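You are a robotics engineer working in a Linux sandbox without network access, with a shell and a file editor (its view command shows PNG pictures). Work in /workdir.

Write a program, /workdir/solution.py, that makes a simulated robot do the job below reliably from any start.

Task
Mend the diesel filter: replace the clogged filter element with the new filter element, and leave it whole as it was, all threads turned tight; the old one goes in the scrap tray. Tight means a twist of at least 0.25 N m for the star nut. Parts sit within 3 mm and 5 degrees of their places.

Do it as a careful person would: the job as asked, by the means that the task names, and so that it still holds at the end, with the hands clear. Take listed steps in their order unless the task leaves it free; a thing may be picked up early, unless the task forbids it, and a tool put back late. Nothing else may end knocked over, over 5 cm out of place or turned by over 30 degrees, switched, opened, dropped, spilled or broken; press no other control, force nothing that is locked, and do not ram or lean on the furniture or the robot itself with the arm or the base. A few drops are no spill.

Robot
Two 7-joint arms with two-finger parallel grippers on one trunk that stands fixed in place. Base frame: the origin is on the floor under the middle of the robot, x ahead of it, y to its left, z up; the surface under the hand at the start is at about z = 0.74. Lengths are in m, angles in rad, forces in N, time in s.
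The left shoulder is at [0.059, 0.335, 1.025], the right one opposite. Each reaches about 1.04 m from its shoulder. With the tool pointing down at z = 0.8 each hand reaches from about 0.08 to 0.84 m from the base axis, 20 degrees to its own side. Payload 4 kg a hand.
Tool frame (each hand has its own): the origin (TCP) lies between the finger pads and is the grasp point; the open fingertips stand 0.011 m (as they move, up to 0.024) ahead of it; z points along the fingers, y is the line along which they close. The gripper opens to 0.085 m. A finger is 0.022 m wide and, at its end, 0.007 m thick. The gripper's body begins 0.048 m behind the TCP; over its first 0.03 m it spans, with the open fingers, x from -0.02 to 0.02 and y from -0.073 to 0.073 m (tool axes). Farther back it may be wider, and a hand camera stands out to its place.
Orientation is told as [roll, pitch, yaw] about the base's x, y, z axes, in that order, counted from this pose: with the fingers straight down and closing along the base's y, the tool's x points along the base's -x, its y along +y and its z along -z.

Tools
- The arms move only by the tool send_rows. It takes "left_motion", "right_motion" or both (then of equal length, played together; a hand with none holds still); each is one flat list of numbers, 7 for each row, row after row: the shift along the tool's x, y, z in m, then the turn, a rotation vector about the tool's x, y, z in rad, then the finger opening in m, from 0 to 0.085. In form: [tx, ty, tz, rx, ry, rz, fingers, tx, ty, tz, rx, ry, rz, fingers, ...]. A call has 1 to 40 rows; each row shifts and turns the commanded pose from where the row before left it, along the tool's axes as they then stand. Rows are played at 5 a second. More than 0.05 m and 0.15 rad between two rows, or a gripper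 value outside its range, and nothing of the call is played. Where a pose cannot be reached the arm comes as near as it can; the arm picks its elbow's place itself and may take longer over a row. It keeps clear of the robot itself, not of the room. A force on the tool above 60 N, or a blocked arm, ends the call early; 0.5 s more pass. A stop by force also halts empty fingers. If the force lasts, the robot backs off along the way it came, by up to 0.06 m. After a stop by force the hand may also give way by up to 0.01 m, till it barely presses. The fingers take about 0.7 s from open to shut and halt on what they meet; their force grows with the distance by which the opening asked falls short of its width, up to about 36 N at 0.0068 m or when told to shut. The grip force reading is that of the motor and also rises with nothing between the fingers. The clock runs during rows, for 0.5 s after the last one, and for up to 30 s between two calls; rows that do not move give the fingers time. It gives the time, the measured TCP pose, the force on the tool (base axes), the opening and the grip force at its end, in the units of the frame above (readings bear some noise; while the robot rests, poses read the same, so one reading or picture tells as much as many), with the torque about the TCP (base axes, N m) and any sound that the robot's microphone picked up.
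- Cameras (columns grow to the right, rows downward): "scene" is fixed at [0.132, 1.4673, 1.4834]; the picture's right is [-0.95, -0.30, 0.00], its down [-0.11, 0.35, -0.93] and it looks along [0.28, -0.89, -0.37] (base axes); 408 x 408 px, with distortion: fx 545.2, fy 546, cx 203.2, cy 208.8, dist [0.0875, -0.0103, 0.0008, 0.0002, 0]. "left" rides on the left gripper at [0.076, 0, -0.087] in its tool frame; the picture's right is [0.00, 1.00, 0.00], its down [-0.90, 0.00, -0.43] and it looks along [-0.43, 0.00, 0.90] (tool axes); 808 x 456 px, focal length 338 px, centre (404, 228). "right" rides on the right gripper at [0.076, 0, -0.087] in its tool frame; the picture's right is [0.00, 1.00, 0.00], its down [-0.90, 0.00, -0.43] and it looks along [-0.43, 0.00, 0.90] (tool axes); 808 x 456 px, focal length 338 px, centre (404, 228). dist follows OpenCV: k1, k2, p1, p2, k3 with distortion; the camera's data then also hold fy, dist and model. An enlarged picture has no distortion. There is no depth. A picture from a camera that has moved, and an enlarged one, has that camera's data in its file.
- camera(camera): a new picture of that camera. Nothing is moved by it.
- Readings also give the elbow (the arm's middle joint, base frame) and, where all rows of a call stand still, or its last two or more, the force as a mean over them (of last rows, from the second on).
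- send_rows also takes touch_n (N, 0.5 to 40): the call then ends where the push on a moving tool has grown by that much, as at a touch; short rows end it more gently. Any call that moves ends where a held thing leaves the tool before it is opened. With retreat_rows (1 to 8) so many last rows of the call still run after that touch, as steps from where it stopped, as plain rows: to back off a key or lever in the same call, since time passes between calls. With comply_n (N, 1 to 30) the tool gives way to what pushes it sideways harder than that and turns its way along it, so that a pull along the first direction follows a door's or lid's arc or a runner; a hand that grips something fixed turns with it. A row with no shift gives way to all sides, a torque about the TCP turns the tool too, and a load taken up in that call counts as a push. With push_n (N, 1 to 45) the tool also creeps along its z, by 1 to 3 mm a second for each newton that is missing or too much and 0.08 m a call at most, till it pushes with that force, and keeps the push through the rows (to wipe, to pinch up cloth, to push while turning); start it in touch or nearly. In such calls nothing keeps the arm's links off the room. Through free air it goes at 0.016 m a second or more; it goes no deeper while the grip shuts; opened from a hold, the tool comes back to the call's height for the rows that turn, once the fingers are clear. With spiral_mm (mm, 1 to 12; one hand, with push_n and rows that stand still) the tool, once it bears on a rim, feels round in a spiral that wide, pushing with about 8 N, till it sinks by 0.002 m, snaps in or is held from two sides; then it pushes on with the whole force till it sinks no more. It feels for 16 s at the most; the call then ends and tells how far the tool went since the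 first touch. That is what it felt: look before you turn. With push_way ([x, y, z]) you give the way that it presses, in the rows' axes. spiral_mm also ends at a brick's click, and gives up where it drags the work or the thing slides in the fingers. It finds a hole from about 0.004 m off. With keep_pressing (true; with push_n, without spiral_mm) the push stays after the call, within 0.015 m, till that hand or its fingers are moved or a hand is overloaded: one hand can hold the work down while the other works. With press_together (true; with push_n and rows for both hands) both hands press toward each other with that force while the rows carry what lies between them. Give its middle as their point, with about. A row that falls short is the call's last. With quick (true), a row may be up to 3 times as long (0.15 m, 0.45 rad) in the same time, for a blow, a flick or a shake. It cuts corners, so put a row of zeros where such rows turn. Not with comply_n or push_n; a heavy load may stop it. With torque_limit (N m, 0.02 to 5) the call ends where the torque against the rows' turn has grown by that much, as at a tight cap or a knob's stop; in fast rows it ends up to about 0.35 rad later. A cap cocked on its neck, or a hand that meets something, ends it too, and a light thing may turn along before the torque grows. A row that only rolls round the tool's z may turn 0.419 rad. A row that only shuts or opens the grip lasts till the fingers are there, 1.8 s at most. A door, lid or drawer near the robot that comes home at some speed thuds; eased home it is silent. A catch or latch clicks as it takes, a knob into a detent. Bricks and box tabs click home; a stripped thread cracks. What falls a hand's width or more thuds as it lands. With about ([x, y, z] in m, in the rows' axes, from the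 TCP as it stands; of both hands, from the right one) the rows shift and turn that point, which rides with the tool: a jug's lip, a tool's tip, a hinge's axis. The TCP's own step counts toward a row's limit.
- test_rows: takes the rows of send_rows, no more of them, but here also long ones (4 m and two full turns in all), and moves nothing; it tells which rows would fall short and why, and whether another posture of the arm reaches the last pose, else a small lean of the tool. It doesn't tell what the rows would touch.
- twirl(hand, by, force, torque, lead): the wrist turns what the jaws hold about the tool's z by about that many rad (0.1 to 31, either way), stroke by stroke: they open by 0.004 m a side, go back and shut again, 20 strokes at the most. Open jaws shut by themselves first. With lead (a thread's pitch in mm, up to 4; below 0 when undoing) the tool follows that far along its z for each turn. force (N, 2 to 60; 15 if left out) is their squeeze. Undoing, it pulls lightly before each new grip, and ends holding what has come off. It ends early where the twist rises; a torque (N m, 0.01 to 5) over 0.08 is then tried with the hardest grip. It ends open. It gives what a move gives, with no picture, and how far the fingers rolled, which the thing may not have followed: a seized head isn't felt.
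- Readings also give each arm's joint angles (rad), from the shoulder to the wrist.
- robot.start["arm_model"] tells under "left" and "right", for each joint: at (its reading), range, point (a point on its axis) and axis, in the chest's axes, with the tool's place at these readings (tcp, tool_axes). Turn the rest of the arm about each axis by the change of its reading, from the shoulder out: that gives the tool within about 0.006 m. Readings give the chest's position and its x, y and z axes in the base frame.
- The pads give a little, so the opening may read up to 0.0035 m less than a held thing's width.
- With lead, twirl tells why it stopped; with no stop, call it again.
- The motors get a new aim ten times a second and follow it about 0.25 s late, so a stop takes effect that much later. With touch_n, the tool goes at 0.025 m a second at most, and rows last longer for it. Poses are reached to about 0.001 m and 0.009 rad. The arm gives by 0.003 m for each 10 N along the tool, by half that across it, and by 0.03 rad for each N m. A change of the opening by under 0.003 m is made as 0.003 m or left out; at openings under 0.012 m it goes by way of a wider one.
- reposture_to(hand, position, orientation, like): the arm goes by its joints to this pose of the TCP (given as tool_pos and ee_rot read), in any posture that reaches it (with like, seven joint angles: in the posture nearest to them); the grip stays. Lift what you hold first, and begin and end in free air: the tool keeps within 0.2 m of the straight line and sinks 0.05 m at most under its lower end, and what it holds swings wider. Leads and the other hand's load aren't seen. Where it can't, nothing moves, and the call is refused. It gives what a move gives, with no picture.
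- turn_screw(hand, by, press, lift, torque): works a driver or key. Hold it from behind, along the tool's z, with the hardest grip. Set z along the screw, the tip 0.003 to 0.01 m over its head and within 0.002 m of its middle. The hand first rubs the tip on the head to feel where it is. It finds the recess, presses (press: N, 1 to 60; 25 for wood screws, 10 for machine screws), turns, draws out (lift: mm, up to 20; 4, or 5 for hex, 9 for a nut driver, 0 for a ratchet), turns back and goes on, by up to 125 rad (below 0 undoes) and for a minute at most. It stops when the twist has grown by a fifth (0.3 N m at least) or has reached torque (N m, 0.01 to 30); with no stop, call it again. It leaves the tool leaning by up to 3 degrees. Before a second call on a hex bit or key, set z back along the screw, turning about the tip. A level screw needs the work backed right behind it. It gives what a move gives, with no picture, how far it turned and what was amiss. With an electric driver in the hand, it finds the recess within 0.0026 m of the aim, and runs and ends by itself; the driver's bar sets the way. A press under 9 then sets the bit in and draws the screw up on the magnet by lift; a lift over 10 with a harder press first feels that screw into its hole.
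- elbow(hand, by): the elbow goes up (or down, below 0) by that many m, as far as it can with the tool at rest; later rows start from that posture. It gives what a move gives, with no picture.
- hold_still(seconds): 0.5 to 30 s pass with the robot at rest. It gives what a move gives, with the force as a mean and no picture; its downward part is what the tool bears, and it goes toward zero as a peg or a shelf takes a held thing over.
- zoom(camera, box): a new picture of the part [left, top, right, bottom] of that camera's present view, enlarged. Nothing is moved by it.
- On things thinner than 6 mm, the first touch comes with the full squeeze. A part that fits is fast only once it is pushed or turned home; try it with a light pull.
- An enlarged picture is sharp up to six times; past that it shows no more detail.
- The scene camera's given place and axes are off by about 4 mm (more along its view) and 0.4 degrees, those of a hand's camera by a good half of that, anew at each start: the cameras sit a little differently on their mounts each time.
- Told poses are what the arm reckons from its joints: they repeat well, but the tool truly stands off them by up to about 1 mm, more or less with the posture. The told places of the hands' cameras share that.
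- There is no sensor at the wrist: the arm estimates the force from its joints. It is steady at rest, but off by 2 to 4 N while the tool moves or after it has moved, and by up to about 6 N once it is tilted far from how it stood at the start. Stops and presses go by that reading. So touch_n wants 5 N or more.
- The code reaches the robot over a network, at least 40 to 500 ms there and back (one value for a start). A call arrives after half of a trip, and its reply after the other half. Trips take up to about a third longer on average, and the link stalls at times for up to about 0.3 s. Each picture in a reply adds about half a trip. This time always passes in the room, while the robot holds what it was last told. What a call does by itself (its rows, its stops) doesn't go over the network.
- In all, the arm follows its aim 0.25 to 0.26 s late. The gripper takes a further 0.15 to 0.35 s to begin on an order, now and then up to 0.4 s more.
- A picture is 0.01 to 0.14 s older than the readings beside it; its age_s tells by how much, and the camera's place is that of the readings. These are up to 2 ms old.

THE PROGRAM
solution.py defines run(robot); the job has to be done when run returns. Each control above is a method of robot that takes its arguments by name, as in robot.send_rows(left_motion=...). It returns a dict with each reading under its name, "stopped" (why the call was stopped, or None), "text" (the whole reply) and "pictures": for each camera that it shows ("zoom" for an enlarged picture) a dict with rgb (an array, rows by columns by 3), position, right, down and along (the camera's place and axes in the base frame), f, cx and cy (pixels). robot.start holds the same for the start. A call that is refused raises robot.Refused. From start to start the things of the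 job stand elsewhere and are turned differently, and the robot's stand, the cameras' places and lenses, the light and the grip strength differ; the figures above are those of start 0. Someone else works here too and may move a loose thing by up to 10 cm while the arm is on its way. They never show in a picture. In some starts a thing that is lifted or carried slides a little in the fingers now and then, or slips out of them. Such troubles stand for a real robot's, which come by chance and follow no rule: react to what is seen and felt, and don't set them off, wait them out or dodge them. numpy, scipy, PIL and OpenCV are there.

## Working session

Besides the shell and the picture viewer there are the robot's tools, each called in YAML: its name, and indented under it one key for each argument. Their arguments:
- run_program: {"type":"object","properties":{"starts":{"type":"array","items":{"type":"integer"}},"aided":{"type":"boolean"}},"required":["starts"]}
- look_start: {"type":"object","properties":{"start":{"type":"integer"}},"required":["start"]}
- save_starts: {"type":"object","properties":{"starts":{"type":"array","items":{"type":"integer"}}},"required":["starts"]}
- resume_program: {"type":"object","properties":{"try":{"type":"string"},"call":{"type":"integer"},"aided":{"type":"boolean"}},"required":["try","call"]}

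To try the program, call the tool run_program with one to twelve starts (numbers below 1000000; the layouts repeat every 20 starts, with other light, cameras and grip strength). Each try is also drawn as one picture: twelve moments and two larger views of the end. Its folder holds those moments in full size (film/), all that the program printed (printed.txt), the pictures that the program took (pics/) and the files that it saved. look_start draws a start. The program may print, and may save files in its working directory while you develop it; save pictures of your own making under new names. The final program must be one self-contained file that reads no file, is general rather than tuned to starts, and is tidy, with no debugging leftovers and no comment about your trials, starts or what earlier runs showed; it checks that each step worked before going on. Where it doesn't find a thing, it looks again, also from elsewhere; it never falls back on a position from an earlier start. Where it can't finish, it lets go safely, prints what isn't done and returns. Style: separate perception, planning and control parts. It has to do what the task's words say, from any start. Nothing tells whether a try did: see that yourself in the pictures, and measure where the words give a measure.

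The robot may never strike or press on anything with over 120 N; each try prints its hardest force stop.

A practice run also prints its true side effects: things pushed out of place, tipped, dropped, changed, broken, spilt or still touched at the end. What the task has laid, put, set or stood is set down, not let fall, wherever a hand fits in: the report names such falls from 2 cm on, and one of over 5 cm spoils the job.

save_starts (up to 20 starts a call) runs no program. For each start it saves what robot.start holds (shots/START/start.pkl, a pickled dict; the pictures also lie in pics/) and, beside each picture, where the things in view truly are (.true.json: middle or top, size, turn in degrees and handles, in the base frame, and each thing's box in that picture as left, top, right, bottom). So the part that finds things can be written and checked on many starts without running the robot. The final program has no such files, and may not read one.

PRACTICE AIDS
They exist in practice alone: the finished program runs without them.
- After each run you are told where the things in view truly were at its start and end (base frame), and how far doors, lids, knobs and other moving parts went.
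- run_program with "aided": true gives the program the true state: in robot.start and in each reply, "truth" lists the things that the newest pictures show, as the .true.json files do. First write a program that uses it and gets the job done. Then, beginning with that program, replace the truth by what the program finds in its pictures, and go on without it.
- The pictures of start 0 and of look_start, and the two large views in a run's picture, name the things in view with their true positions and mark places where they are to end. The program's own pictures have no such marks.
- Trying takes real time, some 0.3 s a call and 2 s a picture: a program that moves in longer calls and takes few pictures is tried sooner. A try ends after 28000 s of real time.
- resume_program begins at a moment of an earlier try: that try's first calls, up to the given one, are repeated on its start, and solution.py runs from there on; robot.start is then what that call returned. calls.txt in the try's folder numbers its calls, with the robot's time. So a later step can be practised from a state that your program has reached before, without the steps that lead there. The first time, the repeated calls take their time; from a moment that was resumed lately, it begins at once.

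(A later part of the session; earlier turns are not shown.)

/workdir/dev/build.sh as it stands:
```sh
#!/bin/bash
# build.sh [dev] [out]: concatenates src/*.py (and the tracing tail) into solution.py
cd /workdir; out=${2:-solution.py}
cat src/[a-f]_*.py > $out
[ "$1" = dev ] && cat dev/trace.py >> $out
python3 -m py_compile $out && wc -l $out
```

```bash
cd /workdir; cat src/a_geometry.py src/b_models.py
```

```text
"""Mend the diesel filter: fit the new element and put the clogged one in the scrap tray.

The left arm does the work, guided by its hand camera; the right arm stands aside.
Sections: geometry, part models, perception, planning, control, the job.
Lengths are in metres and angles in radians, unless a name says otherwise.
"""
from contextlib import suppress
from dataclasses import dataclass, replace
from functools import cache
from itertools import chain, islice, product

import cv2
import numpy as np
from scipy.optimize import least_squares
from scipy.spatial.transform import Rotation

# ======================================================================================
# Geometry
# ======================================================================================

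MM = 0.001
TURN = 2 * np.pi
UP = np.array([0.0, 0.0, 1.0])
TOOL_DOWN = np.diag([-1.0, 1.0, -1.0])


def rotation(vector):
    return Rotation.from_rotvec(vector).as_matrix()


def rotation_vector(matrix):
    return Rotation.from_matrix(matrix).as_rotvec()


def unit(vectors):
    return vectors / np.maximum(np.linalg.norm(vectors, axis=-1, keepdims=True), 1e-12)


def at_height(point, z):
    return np.array([point[0], point[1], z])


def flat_distance(a, b):
    return float(np.hypot(a[0] - b[0], a[1] - b[1]))


def nearest_angle(angle, near, period=TURN):
    """The angle that equals `angle` up to whole periods and lies closest to `near`."""
    return angle + period * np.round((near - angle) / period)


class Pose:
    """A place `p` and axes `R`."""

    def __init__(self, p, R=np.eye(3)):
        self.p = np.array(p, float)
        self.R = np.array(R, float)

    @staticmethod
    def upright(p, yaw=0.0):
        return Pose(p, rotation(yaw * UP))

    @staticmethod
    def of_tool(p, yaw, tilt=0.0):
        """Fingers down, then leaned by `tilt` towards the heading `yaw`."""
        return Pose(p, rotation(yaw * UP) @ rotation([0, -tilt, 0]) @ TOOL_DOWN)

    @property
    def yaw(self):
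        return float(np.arctan2(-self.R[0, 1], self.R[1, 1]))

    @property
    def lean(self):
        return float(np.arccos(np.clip(self.R[2, 2], -1, 1)))

    @property
    def is_fallen(self):
        return self.lean > 0.6

    def to_world(self, points):
        return np.asarray(points) @ self.R.T + self.p

    def to_local(self, points):
        return (np.asarray(points) - self.p) @ self.R

    def inverse(self):
        return Pose(-self.p @ self.R, self.R.T)

    def __matmul__(self, other):
        return Pose(self.to_world(other.p), self.R @ other.R)

    def shifted(self, shift):
        return Pose(self.p + shift, self.R)

    def at_height(self, z):
        return Pose(at_height(self.p, z), self.R)

    def nudged(self, change):
        """Shifted by change[:3] and turned in place by the rotation vector change[3:]."""
        return Pose(self.p + change[:3], rotation(change[3:]) @ self.R)


# ======================================================================================
# Part models. Figures are in millimetres, from the middle of the part's foot.
# ======================================================================================

def edge_loop(x, y, z, seen="top"):
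    """Rows of (point, tangent, facing) along a closed, counter-clockwise outline.

    A sample shows when its facing points to the eye: from the "top", from the "bottom", where
    the wall of the outline is in sight ("near") or where it is not ("far").
    """
    points = np.column_stack([x, y, np.full(len(x), z)]) * MM
    tangents = unit(np.roll(points, -1, 0) - np.roll(points, 1, 0))
    outward = np.cross(tangents, UP)
    facing = {"top": 0 * outward + UP, "bottom": 0 * outward - UP, "near": outward, "far": -outward}[seen]
    return np.hstack([points, tangents, facing])


def ring(radius, z, seen="top"):
    angles = np.linspace(0, TURN, int(np.clip(2.5 * radius, 24, 80)), endpoint=False)
    return edge_loop(radius * np.cos(angles), radius * np.sin(angles), z, seen)


def star_radius(angles):
    return sum(c * np.cos(5 * k * angles) for k, c in enumerate((18.63, 2.68, -0.56, 0.13)))


def star(z, seen="top"):
    angles = np.linspace(0, TURN, 100, endpoint=False)
    return edge_loop(star_radius(angles) * np.cos(angles), star_radius(angles) * np.sin(angles), z, seen)


def coil(lift):
    turns = np.linspace(0, 5, 120)
    z = np.interp(turns, (0, 1, 4, 5), (0, 2.2, 21.3, 23.5)) + lift
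    return edge_loop(10.2 * np.cos(TURN * turns), 10.2 * np.sin(TURN * turns), z, "near")[1:-1]


def rectangle(half_x, half_y, z, seen="top"):
    run = np.linspace(-0.88, 0.88, 24)
    one = np.ones_like(run)
    loop = edge_loop(half_x * np.r_[one, -run, -one, run], half_y * np.r_[run, one, -run, -one], z, seen)
    return loop.reshape(4, -1, 9)[:, 1:-1].reshape(-1, 9)


def wall(*profile, scale=np.ones_like):
    """A grid of points and normals on the wall with this rising (radius, z) profile.
    It is round, unless `scale` varies the radius with the angle."""
    def spokes(offset):
        angles = np.linspace(0, TURN, 73) + offset
        return (scale(angles) * [np.cos(angles), np.sin(angles), 0 * angles]).T[:, None]

    profile = np.array(profile, float) * MM
    rows = [(*(start + share * run), *unit(run)) for start, run in zip(profile, np.diff(profile, axis=0))
            for share in np.linspace(0, 1, 2 + int(np.linalg.norm(run) / (3 * MM)))]
    radius, z, outward, upward = np.transpose(rows)[..., None]
    normals = np.cross(spokes(0.01) - spokes(-0.01), outward * spokes(0) + upward * UP)
    return radius * spokes(0) + z * UP, unit(normals)


def patch(*circles):
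    """Points on these (radius, z) circles of a part's surface, at which its colour is read."""
    return np.vstack([ring(radius, z)[::3, :3] for radius, z in circles])


class Shape:
    """What a camera sees of a part: edges, round walls, and the solid that hides things."""

    def __init__(self, loops, walls=(), solid=((0, 0), (0, 1))):
        self.loops = np.vstack(loops)
        self.walls = list(walls)
        radius, z = np.array(solid, float).T * MM
        self.levels = np.arange(z[0], z[-1] + 0.1 * MM, MM)
        self.radii = np.interp(self.levels, z, radius)

    @property
    def skin(self):
        """Points all over the walls."""
        return np.vstack([grid.reshape(-1, 3) for grid, _ in self.walls])

    def under(self, other, height, with_edges):
        """This shape with another standing in it on the same axis, `height` up."""
        lift = height * UP
        loops = [self.loops, other.loops + np.r_[lift, np.zeros(6)]] if with_edges else [self.loops]
        levels = np.arange(self.levels[0], max(self.levels[-1], other.levels[-1] + height) + 0.1 * MM, MM)
        radii = np.maximum(np.interp(levels, self.levels, self.radii, 0, 0),
                           np.interp(levels - height, other.levels, other.radii, 0, 0))
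        return Shape(loops, self.walls + [(grid + lift, normals) for grid, normals in other.walls],
                     np.column_stack([radii, levels]) / MM)

    def edges(self, eye):
        """Points and tangents of the edges that face `eye`, all in the part's frame."""
        loops = self.loops[np.sum(self.loops[:, 6:] * (eye - self.loops[:, :3]), 1) > 0]
        points, tangents = [loops[:, :3]], [loops[:, 3:6]]
        for grid, normals in self.walls:
            facing = np.sum(normals * (eye - grid), -1)
            for a, b in ((np.s_[:-1], np.s_[1:]), (np.s_[:, :-1], np.s_[:, 1:])):
                turns = facing[a] * facing[b] < 0
                share = (facing[a][turns] / (facing[a] - facing[b])[turns])[:, None]
                point = grid[a][turns] * (1 - share) + grid[b][turns] * share
                normal = normals[a][turns] * (1 - share) + normals[b][turns] * share
                points.append(point)
                tangents.append(unit(np.cross(normal, eye - point)))
        return np.vstack(points), np.vstack(tangents)

    def hides(self, points, eye, margin):
        """Which points the solid, grown by `margin`, hides from `eye` (in the part's frame)."""
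        rays = eye - points
        share = (self.levels - points[:, 2:]) / np.where(abs(rays[:, 2:]) < MM, MM, rays[:, 2:])
        off_axis = np.hypot(points[:, :1] + share * rays[:, :1], points[:, 1:2] + share * rays[:, 1:2])
        between = (share * np.linalg.norm(rays, axis=1, keepdims=True) > MM) & (share < 1)
        return np.any(between & (off_axis < self.radii + margin), 1)


@dataclass(eq=False, repr=False)
class Part:
    """A thing of the job: its shape, where and what its colour is, and how it is gripped."""
    name: str
    shape: Shape
    patch: np.ndarray
    colour: str
    height: float
    radius: float
    period: float = 0.0         # yaw after which it looks the same; 0 for round parts
    seat: float = 0.0           # its foot above the filter's foot when it is in place
    seat_margin: float = 2.2 * MM   # how far off that height it may be seen there
    grip_height: float = 0.0    # the TCP above its foot
    grip_width: float = 0.0
    clearance: float = 10 * MM  # kept over the stud's tip: more than it can slide without leaving the fingers
    mouth: float = 0.0          # the stud's tip above its foot when the tip meets its hole
    least_support: float = 0.48     # share of its visible edges that a picture has to confirm
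    least_visible: float = 0.4      # share of its edges that has to be in sight
    waists: tuple = ()              # the heights at which it can be pinched when it has fallen
    reversible: bool = False        # whether either end may be its top
    fallen: "Part" = None           # how it looks and is gripped when it doesn't stand upright
    rests: tuple = ()               # the (lean, spin) in which it can then lie, in degrees

    def seen_as(self, pose):
        return self.fallen if pose.is_fallen and self.fallen else self

    def middle(self, pose):
        return pose.to_world(self.seen_as(pose).height / 2 * UP)

    def alike(self, pose):
        """The poses that leave it lying just as this one does."""
        return [pose] + [pose @ Pose(self.height * UP, np.diag([1, -1, -1]))] * self.reversible

    def post(self, pose):
        """The x, y, radius and top of an upright cylinder round it."""
        middle, half = self.middle(pose), self.seen_as(pose).height / 2
        cos, sin = abs(np.cos(pose.lean)), np.sin(pose.lean)
        return (*middle[:2], np.hypot(self.radius, half * sin), middle[2] + half * cos + self.radius * sin)

    def resting(self, axes, spot):
        """Its pose with these axes, its middle above the spot and its lowest point level with it."""
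        lowest = np.min(self.fallen.shape.skin @ axes[2])
        return Pose(spot - at_height(self.middle(Pose(0 * UP, axes)), lowest), axes)

    def can_fall(self, rests, **changes):
        """This part, able to lie in these rests, in which it differs by these changes."""
        return replace(self, rests=rests, fallen=replace(self, period=TURN, **changes))


DOME_WALL = [(33.7, 12)] + [(16 + 17.7 * np.cos(a), 56.7 + 19.7 * np.sin(a)) for a in np.linspace(0, np.pi / 2, 8)]
DOME_PROFILE = [(31.6, 0), (31.6, 6), (40.5, 6.1), (40.5, 10.4), (34.3, 10.5), *DOME_WALL[1:], (15, 76.5), (15, 85)]


def element(name, end_colour, side_colour, **handling):
    return Part(
        name,
        Shape([ring(28, 80), ring(4.3, 80), ring(27.6, 0, "near")], [wall((27.5, 6), (27.5, 74))],
              solid=[(27.3, 0), (27.3, 79)]),
        patch((12, 80), (22, 80)), end_colour, height=80 * MM, radius=28 * MM, least_support=0.55,
        seat=26 * MM, grip_width=56 * MM, **handling,
    ).can_fall(
        rests=[(65, 0), (90, 0)],
        shape=Shape([ring(4.3, 80), ring(4.3, 0, "bottom")], [wall((9, 0), (27.7, 0), (27.7, 80), (9, 80))],
                    solid=[(27.3, 1), (27.3, 79)]),
        patch=patch((27, 20), (27, 60)), colour=side_colour, least_support=0.68, waists=(52,), reversible=True)


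OLD_ELEMENT = element("clogged element", "dark", "soot", grip_height=77 * MM, clearance=26 * MM)
NEW_ELEMENT = element("new element", "brass", "yellow", grip_height=85 * MM, clearance=15 * MM)

BOARD = Part(
    "board",
    Shape([rectangle(160, 400, 12)]),
    rectangle(120, 340, 12)[:, :3], "wood", height=12 * MM, radius=430 * MM, period=TURN / 2)

TRAY = Part(
    "scrap tray",
    Shape([rectangle(64, 74, 2, "near"), rectangle(65, 75, 29, "far")]),
    rectangle(56, 66, 24)[::3, :3], "red", height=30 * MM, radius=95 * MM, period=TURN / 2, least_visible=0.3)

BOWL = Part(
    "filter bowl",
    Shape([rectangle(59.8, 85, 0, "near"), rectangle(60, 85, 10.7, "far"),
           ring(35.5, 75), ring(38.3, 75), ring(41, 75, "far"), ring(3, 165)],
          solid=[(38, 12), (38, 64), (41, 66), (41, 74), (4, 74.1), (4, 164)]),
    rectangle(54, 79, 11)[::2, :3], "blue", height=165 * MM, radius=100 * MM, period=TURN / 2, least_visible=0.2)

PLATE = Part(
    "pressure plate",
    Shape([ring(24, 13), ring(20.9, 13), ring(23.5, 2, "near")], solid=[(23, 0), (23, 12), (12, 12.1), (12, 30)]),
    patch((22.5, 13)), "brass", height=30 * MM, radius=24 * MM, least_support=0.6,
    seat=106 * MM, grip_height=23 * MM, grip_width=47 * MM,
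).can_fall(
    rests=[(40, 0), (65, 0), (90, 0), (115, 0), (150, 0), (180, 0)],
    shape=Shape([ring(4.3, 0, "bottom"), ring(20.9, 13)], [wall((9, 0), (23.7, 0), (23.7, 13), (9, 13))],
                solid=[(23, 1), (23, 12)]),
    patch=patch((10, 0), (19, 0), (23, 6)), height=13 * MM, waists=(6.5,))

SPRING = Part(
    "spring",
    Shape([ring(11, 24, "far"), ring(11, 1.5, "near"), ring(8.8, 24, "near"), ring(8.8, 1.5, "far")],
          [wall((11, 2), (11, 24))]),
    patch((10.3, 4), (10.3, 13), (10.3, 22)), "steel", height=26 * MM, radius=12 * MM,
    seat=110 * MM, seat_margin=8 * MM, grip_height=34 * MM, grip_width=22.4 * MM, clearance=14 * MM,
).can_fall(
    rests=[(90, 0), (90, 120), (90, 240)],
    shape=Shape([coil(0), coil(2.5)], [wall((11.4, 0), (11.4, 26))]),
    waists=(16,), reversible=True)

DOME = Part(
    "dome",
    Shape([ring(41, 8.3, "near"), ring(41, 10.2, "far"), ring(15.3, 85), ring(4.3, 85)], [wall(*DOME_WALL)],
          solid=[(33, 0), (33, 8), (41, 8.3), (41, 10.2), *DOME_WALL, (15.3, 84.5)]),
    patch((25, 73)), "green", height=85 * MM, radius=41 * MM, least_visible=0.3,
    seat=69 * MM, grip_height=56 * MM, grip_width=67 * MM, clearance=22 * MM, mouth=72 * MM,
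).can_fall(
    rests=[(72, 0), (97, 0), (122, 0), (150, 0), (180, 0)],
    shape=Shape([ring(4.3, 85)], [wall((30, 0), *DOME_PROFILE, (9, 85))], solid=DOME_PROFILE),
    patch=patch((33, 20), (33, 55)), waists=(48, 30))

NUT = Part(
    "star nut",
    Shape([star(25, "far"), star(12, "near")], solid=[(8, 0), (8, 12), (16, 12.1), (16, 24)]),
    patch((4, 25), (8, 25)), "dark", height=25 * MM, radius=22 * MM, period=TURN / 5,
    least_support=0.65, least_visible=0.6,
    seat=154 * MM, grip_height=30 * MM, grip_width=39.6 * MM, clearance=17 * MM,
).can_fall(
    rests=[(180, 0), (160, 0), (46, 0), (53, 36), (90, 36), (125, 0)],
    shape=Shape([ring(4, 0, "bottom"), ring(10.1, 0, "bottom")],
                [wall((10.1, 0), (10.1, 12)), wall((0.9, 12), (1, 12), (1, 25), (0.9, 25), scale=star_radius)],
                solid=[(10, 1), (10, 12), (17, 12.1), (17, 24)]),
    patch=patch((14, 12), (14, 25)), least_support=0.57, waists=(18.5,))

BOWL_POSTS = [(np.array([x, y, 0]) * MM, radius * MM, top * MM) for side in (1, -1)     # base plate and unions
              for x, y, radius, top in ((30, side * 55, 38, 12), (-30, side * 55, 38, 12), (0, side * 60, 22, 50))]
NUT_PITCH = 1.25 * MM
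NUT_TRAVEL = 7.5 * MM                   # from its seat to the thread's start
NUT_OFF_CENTRE = 1.3 * MM               # held by one lobe against two, its axis lies this far off the TCP
BENCH_HEIGHT = 0.74
BOARD_TOP = BENCH_HEIGHT + BOARD.height
TRAY_FLOOR = 4 * MM
BASE_PLATE = 11 * MM


def assembly(mounted):
    """The bowl with these parts in place, as one part. The nut's turn is left open."""
    shape = BOWL.shape
    for part in mounted:
        shape = shape.under(part.shape, part.seat, with_edges=part is not NUT)
    return replace(BOWL, shape=shape, height=max([BOWL.height] + [part.seat + part.height for part in mounted]))
```

```bash
cd /workdir; cat src/d_planning.py
```

```text
# ======================================================================================
# Planning
# ======================================================================================

SHOULDERS = {"left": np.array([0.059, 0.335, 1.025]), "right": np.array([0.059, -0.335, 1.025])}
WRIST_BEHIND_TCP = 0.31
WRIST_REACH = (0.31, 0.715)     # least and greatest distance of the wrist from the shoulder
WRIST_TURN = 2.8                # how far the last joint may be wound from its middle
GRASP_TURN = 2.48               # the same for a grasp, which may yet be turned to fit the nut's lobes
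TRAY_TILT, TRAY_TURN = 0.55, -2.64      # the tray lies beyond the reach of an upright hand
TILT_RANGE = (-1.2, 0.75)       # of a hand near the bench: with its camera up, and down
PUTTING_TURNS = (0.9, -0.9, 1.2, -1.2, 0.6, -0.6, 1.5, -1.5, 1.9, -1.9, 0.0, 2.3, -2.3)
PAD_POINTS = sorted(MM * np.array([*product((0, 4, -4, 8, -8), (0,), (0, 4, 8, 12, 15))]), key=np.linalg.norm)
TIPPING_HEIGHT = 1.0
HOVER = 60 * MM
SHOVE = 70 * MM
FULL_OPENING = 85 * MM


class Scene:
    """What is known of the bench: the filter, the parts mounted on it, and the loose things."""

    def __init__(self, filter_pose):
        self.filter = filter_pose
        self.mounted = [OLD_ELEMENT, PLATE, DOME, NUT]
        self.board = None
        self.places = {part: self.seat(part) for part in self.mounted}
        self.obstacles = []     # posts where the hand met something unseen

    @property
    def stud_tip(self):
        return self.filter.p + BOWL.height * UP

    def seat(self, part):
        return Pose(self.filter.p + part.seat * UP)

    def move_filter(self, pose):
        self.filter = pose.at_height(self.filter.p[2])
        for part in self.mounted:
            self.places[part] = Pose(at_height(pose.p, self.places[part].p[2]), self.places[part].R)

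    def remove(self, part):
        self.places.pop(part, None)
        if part in self.mounted:
            self.mounted.remove(part)

    def record(self, part, pose):
        """Notes where a part is. It can't reach into the floor under it."""
        self.remove(part)
        points = pose.to_world(part.fallen.shape.skin) if pose.is_fallen else pose.p[None]
        self.places[part] = pose.shifted(max(np.quantile(self.floor(points) - points[:, 2], 0.97), 0) * UP)
        if flat_distance(pose.p, self.filter.p) < 12 * MM:
            self.mounted.append(part)

    def is_seated(self, part):
        return part in self.mounted and abs(self.places[part].p[2] - self.seat(part).p[2]) < part.seat_margin

    def loose(self, but=None):
        return [(part, pose) for part, pose in self.places.items() if part not in self.mounted and part is not but]

    def screens(self, but=None):
        """The bodies that can hide the part `but` from a camera."""
        bodies = [Body(part.shape, pose) for part, pose in self.loose(but)]
        if but is not BOWL:
            left_out = (SPRING, PLATE) if but is SPRING else (but,)     # the plate's solid includes the spring
            bodies.append(Body(assembly([part for part in self.mounted if part not in left_out]).shape, self.filter))
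        return bodies

    def posts(self, but, but_at=None):
        """Rows of (x, y, radius, top) for upright cylinders that enclose all things but one.
        The filter is left out where that one is on it."""
        posts = [part.post(pose) for part, pose in self.loose(but)]
        if but_at is None or flat_distance(but_at, self.filter.p) > 12 * MM:
            x, y, z = self.filter.p
            posts += [(x, y, DOME.radius, z + NUT.seat + NUT.height)]
            posts += [(*self.filter.to_world(point)[:2], radius, z + top) for point, radius, top in BOWL_POSTS]
        return np.array(posts + self.obstacles).reshape(-1, 4)

    def credit(self, part, pose):
        """How far to believe a sighting: not at all where the part would reach into something else or among
        the printed cards behind the board, and less on the base plate, whose fittings resemble small parts."""
        if part is TRAY or (flat_distance(pose.p, self.filter.p) < 4 * MM and not pose.is_fallen):
            return 1.0
        posts, middle = self.posts(but=part), part.middle(pose)
        gaps = np.linalg.norm(posts[:, :2] - middle[:2], axis=1) - posts[:, 2]
        if np.any((gaps < 0) & (posts[:, 3] > middle[2] + 8 * MM)) or middle[0] > self.board.p[0] + 0.19:
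            return 0.0
        return 0.3 if depth_inside(BOWL, self.filter, middle) > 0 else 1.0

    def floor(self, points, margin=0.0):
        """The height of the bench, the board or the filter's base plate under each point, or that near it."""
        return (BENCH_HEIGHT + BOARD.height * (depth_inside(BOARD, self.board, points) > -margin)
                + BASE_PLATE * (depth_inside(BOWL, self.filter, points) > -margin))

    def is_scrapped(self):
        middle = OLD_ELEMENT.middle(self.places[OLD_ELEMENT])
        return depth_inside(TRAY, self.places[TRAY], middle) > 15 * MM and middle[2] < BOARD_TOP + 55 * MM


def depth_inside(part, pose, points):
    """How far each point lies inside the outline of a rectangular part; below 0 outside it."""
    return np.min(part.shape.loops[:, :2].max(0) - abs(pose.to_local(points)[..., :2]), -1)


def room_about(points, posts):
    """How far each point is from the nearest post."""
    return np.min(np.linalg.norm(points[..., None, :2] - posts[:, :2], axis=-1) - posts[:, 2], -1)


def heading(point, side="left"):
    return float(np.arctan2(*(point - SHOULDERS[side])[1::-1]))


def within_reach(tool, side="left"):
    """The tool's pose, drawn level towards or away from the shoulder as far as reach demands."""
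    wrist = tool.p - WRIST_BEHIND_TCP * tool.R[:, 2] - SHOULDERS[side]
    level = at_height(wrist, 0)
    limits = np.sqrt(np.maximum(np.square(WRIST_REACH) - wrist[2] ** 2, 0.25 ** 2))
    return tool.shifted(unit(level) * np.clip(np.linalg.norm(level), *limits) - level)


def plain_posture(point, side):
    """Joint angles that about hold the tool down at this point, with the elbow straight above the way to it."""
    return [heading(point, side) * (-1 if side == "left" else 1), 0.2, 0.0, 1.4, 0.0, 1.55, 0.0]


def is_wound(joints, point, side):
    """Whether the shoulder or the wrist has swung far from the plain posture, or the last joint is at its stop."""
    swing = abs(np.subtract(joints, plain_posture(point, side)))
    return max(swing[0], swing[4]) > 1.5 or joints[5] < 0.2 or swing[6] > 3.0


def easy_yaw(point):
    """The yaw that leaves the last joint in the middle of its range."""
    return heading(point) + TURN / 2


def overlooking(tool):
    """The tool's pose; where that is out of reach, a nearer one that leans to keep the same place in sight."""
    nearer = within_reach(tool).p
    lean = np.cross(-UP, unit(at_height(tool.p, BOARD_TOP) - nearer))
    return within_reach(Pose(nearer, rotation(0.8 * lean) @ tool.R))


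def viewpoints(point):
    """Poses from which the hand camera overlooks this place and its surroundings."""
    for turn, height in ((0.0, 1.08), (-1.5, 1.03), (1.5, 1.03)):
        yield overlooking(Pose.of_tool(at_height(point, height), easy_yaw(point) + turn))


def sweep_points():
    """Places whose surroundings together cover the bench in front of the robot."""
    places = (0.5, 0.1), (0.45, 0.4), (0.7, 0.2), (0.5, -0.2), (0.32, 0.05)
    return [np.array([x, y, BENCH_HEIGHT]) for x, y in places]


def calibration_poses(scene):
    for turn, sideways, height in ((2.1, 0.02, 0.975), (0.0, -0.02, 0.995), (-2.1, 0.02, 0.975)):
        tool = Pose.of_tool(at_height(scene.filter.p, height), easy_yaw(scene.filter.p) + turn)
        yield within_reach(tool.shifted(sideways * tool.R[:, 1]))


def aside_pose(scene, right_turn):
    """Where the right hand waits, with its wrist a little farther from its stop."""
    point = np.array([0.28, np.clip(scene.filter.p[1] - 0.42, -0.55, -0.25), 1.15])
    return Pose.of_tool(point, heading(point, "right") - TURN / 2 + np.clip(right_turn, -2.4, 2.4))


def open_width(part):
    return min(part.grip_width + 22 * MM, FULL_OPENING)


def tool_over(part, point, turn):
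    """The tool at this point as it is held for the part, with the wrist turned so."""
    return Pose.of_tool(point, easy_yaw(point) + turn, TRAY_TILT if part is OLD_ELEMENT else 0.0)


def off_centre(part, pose, yaw):
    """How far along its y a tool at this yaw has the part's axis from the TCP."""
    return -NUT_OFF_CENTRE * np.cos(5 * (yaw + TURN / 4 - pose.yaw)) if part is NUT else 0.0


def grasp_pose(part, pose, turn):
    """The tool's pose for holding the part, with the wrist turned about so."""
    tool = tool_over(part, pose.to_world(part.grip_height * UP), turn)
    if part is NUT:
        tool = Pose.of_tool(tool.p, nearest_angle(pose.yaw - TURN / 4, tool.yaw, TURN / 10))
    return tool.shifted(-off_centre(part, pose, tool.yaw) * tool.R[:, 1])


def hover_pose(part, pose, turn):
    """The tool's pose for a close look at a part that is to be taken."""
    middle = part.middle(pose)
    tool = Pose.of_tool(middle, easy_yaw(middle) + turn) if pose.is_fallen else grasp_pose(part, pose, turn)
    return overlooking(tool.at_height(0.975))


def pose_in_hand(part, pose, tool):
    """Where the part comes to lie in the tool's frame when the pads close on it."""
    local = tool.inverse() @ pose
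    axes = rotation(np.cross(local.R[:, 2], unit(local.R[:, 2] * [1, 0, 1]))) @ local.R
    return Pose([local.p[0], off_centre(part, pose, tool.yaw), local.p[2]], axes)


def hand_balls(tool, opening):
    """Centres and radii of balls that fill the fingers, the hand, its camera and the wrist."""
    pad, tip = opening / 2 / MM, finger_reach(opening) / MM
    finger = [(9, pad + 3, tip - 2, 2.5), (-9, pad + 3, tip - 2, 2.5), (0, pad + 5, tip - 13, 13),
              (0, pad + 13, -20, 18), (0, 50, -60, 26)]
    balls = MM * np.array([(x, side * y, z, radius) for side in (1, -1) for x, y, z, radius in finger]
                          + [(80, 0, -95, 35)] + [(0, 0, -z, 50) for z in (100, 170, 240, 310)])
    return tool.to_world(balls[:, :3]), balls[:, 3]


def floor_clearance(scene, tool, opening):
    centres, radii = hand_balls(tool, opening)
    return float(np.min(centres[:, 2] - radii - scene.floor(centres, radii)))


def hand_clearance(scene, tool, opening, posts):
    """The least gap between the hand and the posts; below 0 also under the floor or out of reach."""
    centres, radii = hand_balls(tool, opening)
    beside = np.linalg.norm(centres[:, None, :2] - posts[:, :2], axis=-1) - posts[:, 2]
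    above = centres[:, 2:] - posts[:, 3]
    gap = np.min(np.hypot(np.maximum(beside, 0), np.maximum(above, 0)) - radii[:, None], initial=1.0)
    margin = min(floor_clearance(scene, tool, opening), 12 * MM - flat_distance(within_reach(tool).p, tool.p))
    return gap if margin > 0 else min(gap, margin)


def choose_turn(scene, part, pose, wanted):
    """The wrist's turn at which the hand holds the part at this pose with room about it, and that room."""
    limit = max(GRASP_TURN, abs(wanted))
    turns = np.clip(wanted + np.linspace(-5, 5, 51), -limit, limit)
    posts = scene.posts(but=part, but_at=pose.p)
    gaps = np.array([hand_clearance(scene, grasp_pose(part, pose, turn), open_width(part), posts) for turn in turns])
    best = np.argmax(np.minimum(gaps, 20 * MM) - 2 * MM * abs(turns - wanted))
    return turns[best], gaps[best]


def tipping_headings(part, pose):
    """The headings along which the fingers can take the part to tip it about their closing axis."""
    if np.sin(pose.lean) > 0.45:
        askew = np.linspace(-1, 1, 5) * min(0.9, (FULL_OPENING - part.fallen.grip_width) / 0.06)
        return np.arctan2(pose.R[1, 2], pose.R[0, 2]) + np.r_[askew, askew + TURN / 2]
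    return np.arctan2(pose.R[1, 0], pose.R[0, 0]) + np.arange(10) * TURN / 10


def pinch_point(part, pose, waist, closing_axis):
    """The point midway between the two places at which the pads meet a fallen part."""
    points = pose.to_world((star(0)[:, :3] if part is NUT else np.zeros((1, 3))) + waist * MM * UP)
    return (points[np.argmax(points @ closing_axis)] + points[np.argmin(points @ closing_axis)]) / 2


def putting_pose(part, in_hand, spot, turn, tilt):
    """The tool's pose, so turned and tilted, that has the held part's lowest point on the spot."""
    axes = Pose.of_tool(spot, easy_yaw(spot) + turn, tilt).R
    return part.resting(axes @ in_hand.R, spot) @ in_hand.inverse()


def drawn_back(tool):
    return tool.shifted(-HOVER * tool.R[:, 2])


def fits_hand(model, in_hand):
    """Whether the open hand can come over the fallen part without meeting it with the palm or a finger."""
    x, y, z = in_hand.to_world(model.shape.skin).T
    in_fingers_way = (abs(x) < 13 * MM) & (abs(y) > open_width(model) / 2 - 3 * MM) & (z < 15 * MM)
    return z.min() > -46 * MM and not in_fingers_way.any()


def tipping_grasps(scene, part, pose):
    """Yields (cost, grasp, pose in hand, end tilt): ways to take a loose part and tip it upright,
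    or as nearly so as the wrist allows. Low parts are taken with the pads' lowest corners."""
    model, posts = part.fallen, scene.posts(but=part)
    for yaw, tilt in product(tipping_headings(part, pose), np.linspace(*TILT_RANGE, 14)):
        axes = Pose.of_tool(pose.p, yaw, tilt).R
        lean = np.arctan2(pose.R[:2, 2] @ [np.cos(yaw), np.sin(yaw)], pose.R[2, 2])
        if abs(lean) > 2.6:
            lean = nearest_angle(lean, -np.pi * np.sign(tilt))
        end_tilt = np.clip(tilt + lean, *TILT_RANGE)
        pinches = [pinch_point(part, pose, waist, axes[:, 1]) for waist in model.waists]
        for on_pad, pinch in product(PAD_POINTS, pinches):
            grasp = Pose(pinch - axes @ on_pad, axes)
            in_hand = grasp.inverse() @ pose
            if floor_clearance(scene, grasp, open_width(model)) < 1.5 * MM or not fits_hand(model, in_hand):
                continue
            put = putting_pose(part, in_hand, 0 * UP, 0.0, end_tilt)
            centres, radii = hand_balls(put, model.grip_width)
            if min(floor_clearance(scene, grasp, model.grip_width), np.min(centres[:, 2] - radii)) > 1.5 * MM:
                gap = min(hand_clearance(scene, tool, open_width(model), posts) for tool in (grasp, drawn_back(grasp)))
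                if gap > 0:
                    effort = 0.1 * tilt ** 2 + 0.05 * end_tilt ** 2 + 10 * (np.linalg.norm(on_pad) - min(gap, 15 * MM))
                    yield (put @ in_hand).lean + abs(in_hand.R[1, 2]) + effort, grasp, in_hand, end_tilt
                break


def tipping_plans(scene, part, spots):
    """Yields (grasp, poses for setting the part down on one of the spots) for each way to tip it, the best first."""
    posts = scene.posts(but=part)
    grasps = [entry for pose in part.fallen.alike(scene.places[part]) for entry in tipping_grasps(scene, part, pose)]
    for _, grasp, in_hand, end_tilt in sorted(grasps, key=lambda entry: entry[0]):
        puts = [putting_pose(part, in_hand, spot, turn, end_tilt) for spot, turn in product(spots, PUTTING_TURNS)]
        yield grasp, [put for put in puts if hand_clearance(scene, put, open_width(part.fallen), posts) > 10 * MM]


def open_ways(scene, part):
    """The level directions in which a loose part can be pushed, those that lead into the open first."""
    pose, angles = scene.places[part], np.arange(24) * TURN / 24
    ways = np.column_stack([np.cos(angles), np.sin(angles), 0 * angles])
    tracks = part.middle(pose) + np.linspace(0, SHOVE, 6)[:, None, None] * ways
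    room, floors = room_about(tracks, scene.posts(but=part)), scene.floor(tracks)
    free = (room.min(0) > np.minimum(room[0], part.radius + 10 * MM) - 5 * MM) & (floors.max(0) <= floors[0])
    from_middle = np.linalg.norm((tracks[-1] - sweep_points()[0])[:, :2], axis=1)
    merit = np.minimum(room[-1], 90 * MM) - 0.3 * from_middle + floors[-1] + 15 * MM * abs(ways @ pose.R[:, 2])
    return ways[free][np.argsort(-merit[free])]


def shoves(scene, part):
    """Yields tool poses (start, end) between which the shut fingers push a cornered part into the open."""
    pose, posts = scene.places[part], scene.posts(but=part)
    skin, middle = pose.to_world(part.fallen.shape.skin[::7]), part.middle(pose)
    for way in open_ways(scene, part):
        tip = middle - (np.max((middle - skin) @ way) + 22 * MM) * way
        tip[2] = max(scene.floor(tip), scene.floor(middle)) + 8 * MM
        for tilt, turn in product((0.0, 0.35, -0.35, 0.7, -0.7), np.linspace(-GRASP_TURN, GRASP_TURN, 11)):
            start = Pose.of_tool(tip, easy_yaw(tip) + turn, tilt) @ Pose(-finger_reach(0.0) * UP)
            tools = [drawn_back(start)] + [start.shifted(run * way) for run in np.linspace(0, SHOVE, 4)]
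            if (min(hand_clearance(scene, tool, 0.0, posts) for tool in tools) > 2 * MM
                    and hand_clearance(scene, start, 0.0, np.insert(skin, 2, 0, axis=1)) > 5 * MM):
                yield start, tools[-1]


def route(start, target, safe_height):
    """The corners of a way up, across at the safe height or above, and down to the target."""
    low_ends = [pose for pose in (start, target) if pose.p[2] < safe_height - MM and is_far(start, target)]
    return [within_reach(pose.at_height(safe_height)) for pose in low_ends] + [target]


def is_far(start, target):
    return flat_distance(start.p, target.p) > 15 * MM or np.linalg.norm(rotation_vector(start.R.T @ target.R)) > 0.5


def carrying_pose(part, in_hand, foot, turn):
    """The tool's pose that has the held part stand upright with its foot at this point."""
    axes = tool_over(part, foot, turn).R
    axis = axes @ in_hand.R[:, 2]
    axes = rotation(unit(np.cross(axis, UP)) * np.arccos(np.clip(axis[2], -1, 1))) @ axes
    return Pose(foot - axes @ in_hand.p, axes)


def stud_view(scene, part, turn, holding):
    """The tool's pose for a look at the stud, from where the part will be brought to it."""
    tool = tool_over(part, scene.stud_tip + (part.clearance + part.grip_height) * UP, turn)
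    return within_reach(tool.shifted(-45 * MM * holding * tool.R[:, 0]))


def parking_spots(scene, part, overview):
    """Level places of bare wood in sight near the filter, clear of all things, the best first."""
    x, y = np.meshgrid(*[np.arange(-0.4, 0.41, 0.01)] * 2)
    spots = at_height(scene.filter.p, BENCH_HEIGHT) + np.column_stack([x.ravel(), y.ravel(), 0 * x.ravel()])
    inside = depth_inside(BOARD, scene.board, spots)
    spots[inside > 0, 2] += BOARD.height
    reach = np.linalg.norm((spots - SHOULDERS["left"])[:, :2], axis=1)
    tray = scene.places[TRAY].p
    way_to_tray = tray + 0.13 * unit(SHOULDERS["left"] - tray)
    posts = np.vstack([scene.posts(but=part), [*way_to_tray[:2], 0.05, 0]])
    gap = room_about(spots, posts) - part.radius
    usable = ((gap > 30 * MM) & (abs(inside) > part.radius + 20 * MM) & (reach > 0.33)
              & (reach < max(flat_distance(scene.filter.p, SHOULDERS["left"]), 0.55)))
    usable[usable] = overview.share("wood", spots[usable, None] + patch((15, 0), (30, 0), (45, 0)))[1] > 0.9
    merit = np.minimum(gap, 65 * MM) - 0.5 * np.linalg.norm((spots - scene.filter.p)[:, :2], axis=1)
    if part is not DOME:    # small parts roll far if they fall, so they are kept back from the bench's edge
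        merit -= np.maximum(0.5 - spots[:, 0], 0)
    chosen = []
    while usable.any():
        chosen.append(spots[usable][merit[usable].argmax()])
        usable &= np.linalg.norm(spots - chosen[-1], axis=1) > 70 * MM
    return chosen


def scrap_spot(scene):
    tray = at_height(scene.places[TRAY].p, BOARD_TOP + TRAY_FLOOR)
    return tray + 12 * MM * unit(at_height(SHOULDERS["left"] - tray, 0))
```

```bash
cd /workdir; cat src/e_control.py
```

```text
# ======================================================================================
# Control
# ======================================================================================

class Setback(Exception):
    """A step didn't work, and may be tried again."""


class Unfinished(Exception):
    """The job can't go on."""


class Arm:
    """Moves one arm by rows, and keeps track of the pose that it was last told (`aim`)."""

    MOST_ROWS = 40
    ROW_DECIMALS = 4    # the robot rounds each row to this many
    ROW_TURN = 0.14
    ROW_ROLL = 0.41     # allowed for a plain roll, in which the TCP sways by no more than ROW_SWAY
    ROW_SWAY = 1.2 * MM

    def __init__(self, robot, side):
        self.robot, self.side = robot, side
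        self.sense = 1 if side == "left" else -1    # of the last joint about the tool's z
        self.reading = robot.start
        self.aim = self.pose
        self.opening = min(self.width, FULL_OPENING)

    def _read(self, name):
        return self.reading[f"{self.side}_{name}"]

    @property
    def pose(self):
        return Pose(self._read("tool_pos"), Rotation.from_euler("xyz", self._read("ee_rot")).as_matrix() @ TOOL_DOWN)

    @property
    def width(self):
        return self._read("width")

    @property
    def joints(self):
        return self._read("joint angles")

    @property
    def twist(self):
        """The torque about the vertical that resists a clockwise turn."""
        return self._read("moment")[2]

    @property
    def yaw(self):
        """The aim's yaw, with whole turns counted as the last joint is wound."""
        return nearest_angle(self.aim.yaw, self._yaw_at(self.aim.p, self.joints[-1]))

    @property
    def turn(self):
        """How far the wrist is turned from the middle of its range."""
        return self.yaw - self._yaw_at(self.aim.p, 0.0)

    def _yaw_at(self, point, last_joint):
        return heading(point, self.side) + (TURN / 2 - last_joint) * self.sense

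    def _rows(self, poses, pivot=Pose(0 * UP)):
        """The rows that lead from the aim through these poses, and the aim that they leave."""
        aim, motion = self.aim, []
        for pose in poses:
            step = (aim @ pivot).inverse() @ pose @ pivot
            row = np.round([*step.p, *rotation_vector(step.R)], self.ROW_DECIMALS)
            aim = aim @ pivot @ Pose(row[:3], rotation(row[3:])) @ pivot.inverse()
            motion += [*row.tolist(), float(self.opening)]
        return {f"{self.side}_motion": motion}, aim

    def _play(self, poses, **options):
        """Plays a row for each pose. Tells whether the touch or twist asked for stopped them."""
        for first in range(0, len(poses), self.MOST_ROWS):
            rows, aim = self._rows(poses[first:first + self.MOST_ROWS], Pose(options.get("about", 0 * UP)))
            self.reading = self.robot.send_rows(**rows, **options)
            stopped = self.reading["stopped"] or ""
            fell_short = "out of reach" in self.reading["text"]
            self.aim = self.pose if stopped or fell_short or "push_n" in options else aim
            if "left the tool" in stopped:
                raise Setback("a part slipped out of the fingers")
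            if fell_short or "its limit" in stopped or (stopped and not options):
                raise Setback("the arm was blocked" if stopped else "a pose was out of reach")
            if stopped:
                return True
        return False

    def _line(self, start, start_yaw, target, step):
        """Poses along the straight line to the target, turning the way that the wrist can."""
        turn = nearest_angle(target.yaw, start_yaw if self._keeps_yaw(start, target) else self._yaw_at(target.p, 0.0))
        turn -= start_yaw
        start_lean = rotation(-start_yaw * UP) @ start.R
        lean = rotation_vector(start_lean.T @ rotation(-target.yaw * UP) @ target.R)
        shift = target.p - start.p
        count = int(np.ceil(max(np.linalg.norm(shift) / step, (abs(turn) + np.linalg.norm(lean)) / self.ROW_TURN, 1)))
        return [Pose(start.p + share * shift,
                     rotation((start_yaw + share * turn) * UP) @ start_lean @ rotation(share * lean))
                for share in np.arange(1, count + 1) / count], start_yaw + turn

    @staticmethod
    def _keeps_yaw(start, target):
        return abs(nearest_angle(target.yaw - start.yaw, 0)) < 0.1

    def _path(self, corners, step):
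        poses, start, yaw = [], self.aim, self.yaw
        for corner in corners:
            line, yaw = self._line(start, yaw, corner, step)
            if is_far(start, corner):
                line[:-1] = [within_reach(pose, self.side) for pose in line[:-1]]
            poses += line + [corner] * bool(corner is corners[-1] or corner.p[2] > start.p[2] + 5 * MM)
            start = corner
        return poses

    def can_move(self, *corners):
        """Whether the arm could go through these poses. Nothing is moved."""
        poses = self._path(corners, 0.03)
        rows, _ = self._rows([chunk[-1] for chunk in np.array_split(poses, min(len(poses), self.MOST_ROWS))])
        try:
            return "every row is in reach" in self.robot.test_rows(**rows)["text"]
        except self.robot.Refused:
            return False

    def move(self, *corners, step=0.025):
        """Goes through these poses along straight lines, and comes to rest at the last one."""
        self._play(self._path(corners, step))
        if np.linalg.norm(self.pose.p - self.aim.p) > 4 * MM:
            self.aim = self.pose

    def feel(self, target, force, step=4 * MM):
        """Goes slowly towards the target till it meets this force. Tells whether it did."""
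        return self._play(self._line(self.aim, self.yaw, target, step)[0], touch_n=force)

    def unwind(self):
        """Brings a wound arm up and into the plain posture, before it meets a stop."""
        if not is_wound(self.joints, self.aim.p, self.side):
            return
        roll, rise = -0.1 * self.joints[-1] * self.sense, max(1.03 - self.aim.p[2], 0.0)
        with suppress(Setback):
            self._play([(self.aim @ Pose.upright(0 * UP, share * roll)).shifted(share * rise * UP)
                        for share in np.linspace(0, 1, 11)[1:]])
        for point in (self.aim.p, SHOULDERS[self.side] + [0.4, 0, 0]):
            yaw = nearest_angle(self._yaw_at(point, 0.0), 0.0)
            target = within_reach(Pose.of_tool(at_height(point, 1.15), yaw), self.side)
            with suppress(self.robot.Refused):
                self.reading = self.robot.reposture_to(hand=self.side, position=target.p.tolist(),
                                                       orientation=[0, 0, yaw], like=plain_posture(point, self.side))
                self.aim = self.pose
                return

    def rise_to(self, height):
        if self.aim.p[2] < height - MM:
            self.move(self.aim.at_height(height))

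    def travel(self, target, safe_height, step=0.03):
        self.move(*route(self.aim, target, safe_height), step=step)

    def set_fingers(self, opening):
        if abs(opening - self.opening) > MM:
            self.opening = opening
            self._play([self.aim])

    def roll(self, angle, pivot, advance=0.0, press=0.0, step=ROW_ROLL, **options):
        """Turns about the tool's z through the pivot (clockwise from above), advancing along it.
        For the time of the turn, the tool aims deeper by `press`."""
        pivot = np.round(pivot, self.ROW_DECIMALS)
        step = min(step, max(self.ROW_SWAY / max(np.linalg.norm(pivot), MM), self.ROW_TURN))
        count = max(int(np.ceil(abs(angle) / step)), 1)
        stages = [(share, press) for share in np.arange(0 if press else 1, count + 1) / count] + [(1, 0)] * bool(press)
        return self._play([self.aim @ Pose.upright(pivot + (share * advance + depth) * UP, share * angle) @ Pose(-pivot)
                           for share, depth in stages], about=pivot.tolist(), **options)

    def feel_for_hole(self):
        self._play([self.aim] * 2, push_n=7, spiral_mm=3)

    def wait(self, seconds):
        self.reading = self.robot.hold_still(seconds=seconds)
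```

```bash
cd /workdir; dev/build.sh; awk 'length>120' solution.py | wc -l; tail -5 solution.py; grep -n "open(\|pickle\|truth\|TODO\|trial " solution.py | head
```

```text
1971 solution.py
0
        print(f"Stopped: {problem}. Not done: {'; '.join(name for name, _ in steps)}.")
    try:
        mender.withdraw()
    except (Unfinished, Setback, robot.Refused) as problem:
        print(f"The hand may not be clear: {problem}.")
1366:        for trial in range(ATTEMPTS):
1371:                    if trial % 2 == 0:
1803:        for trial in range(4):
1806:            if self.enter_stud(part, turn, groping=trial > 0) and (trial or self.filter_in_place()):
```

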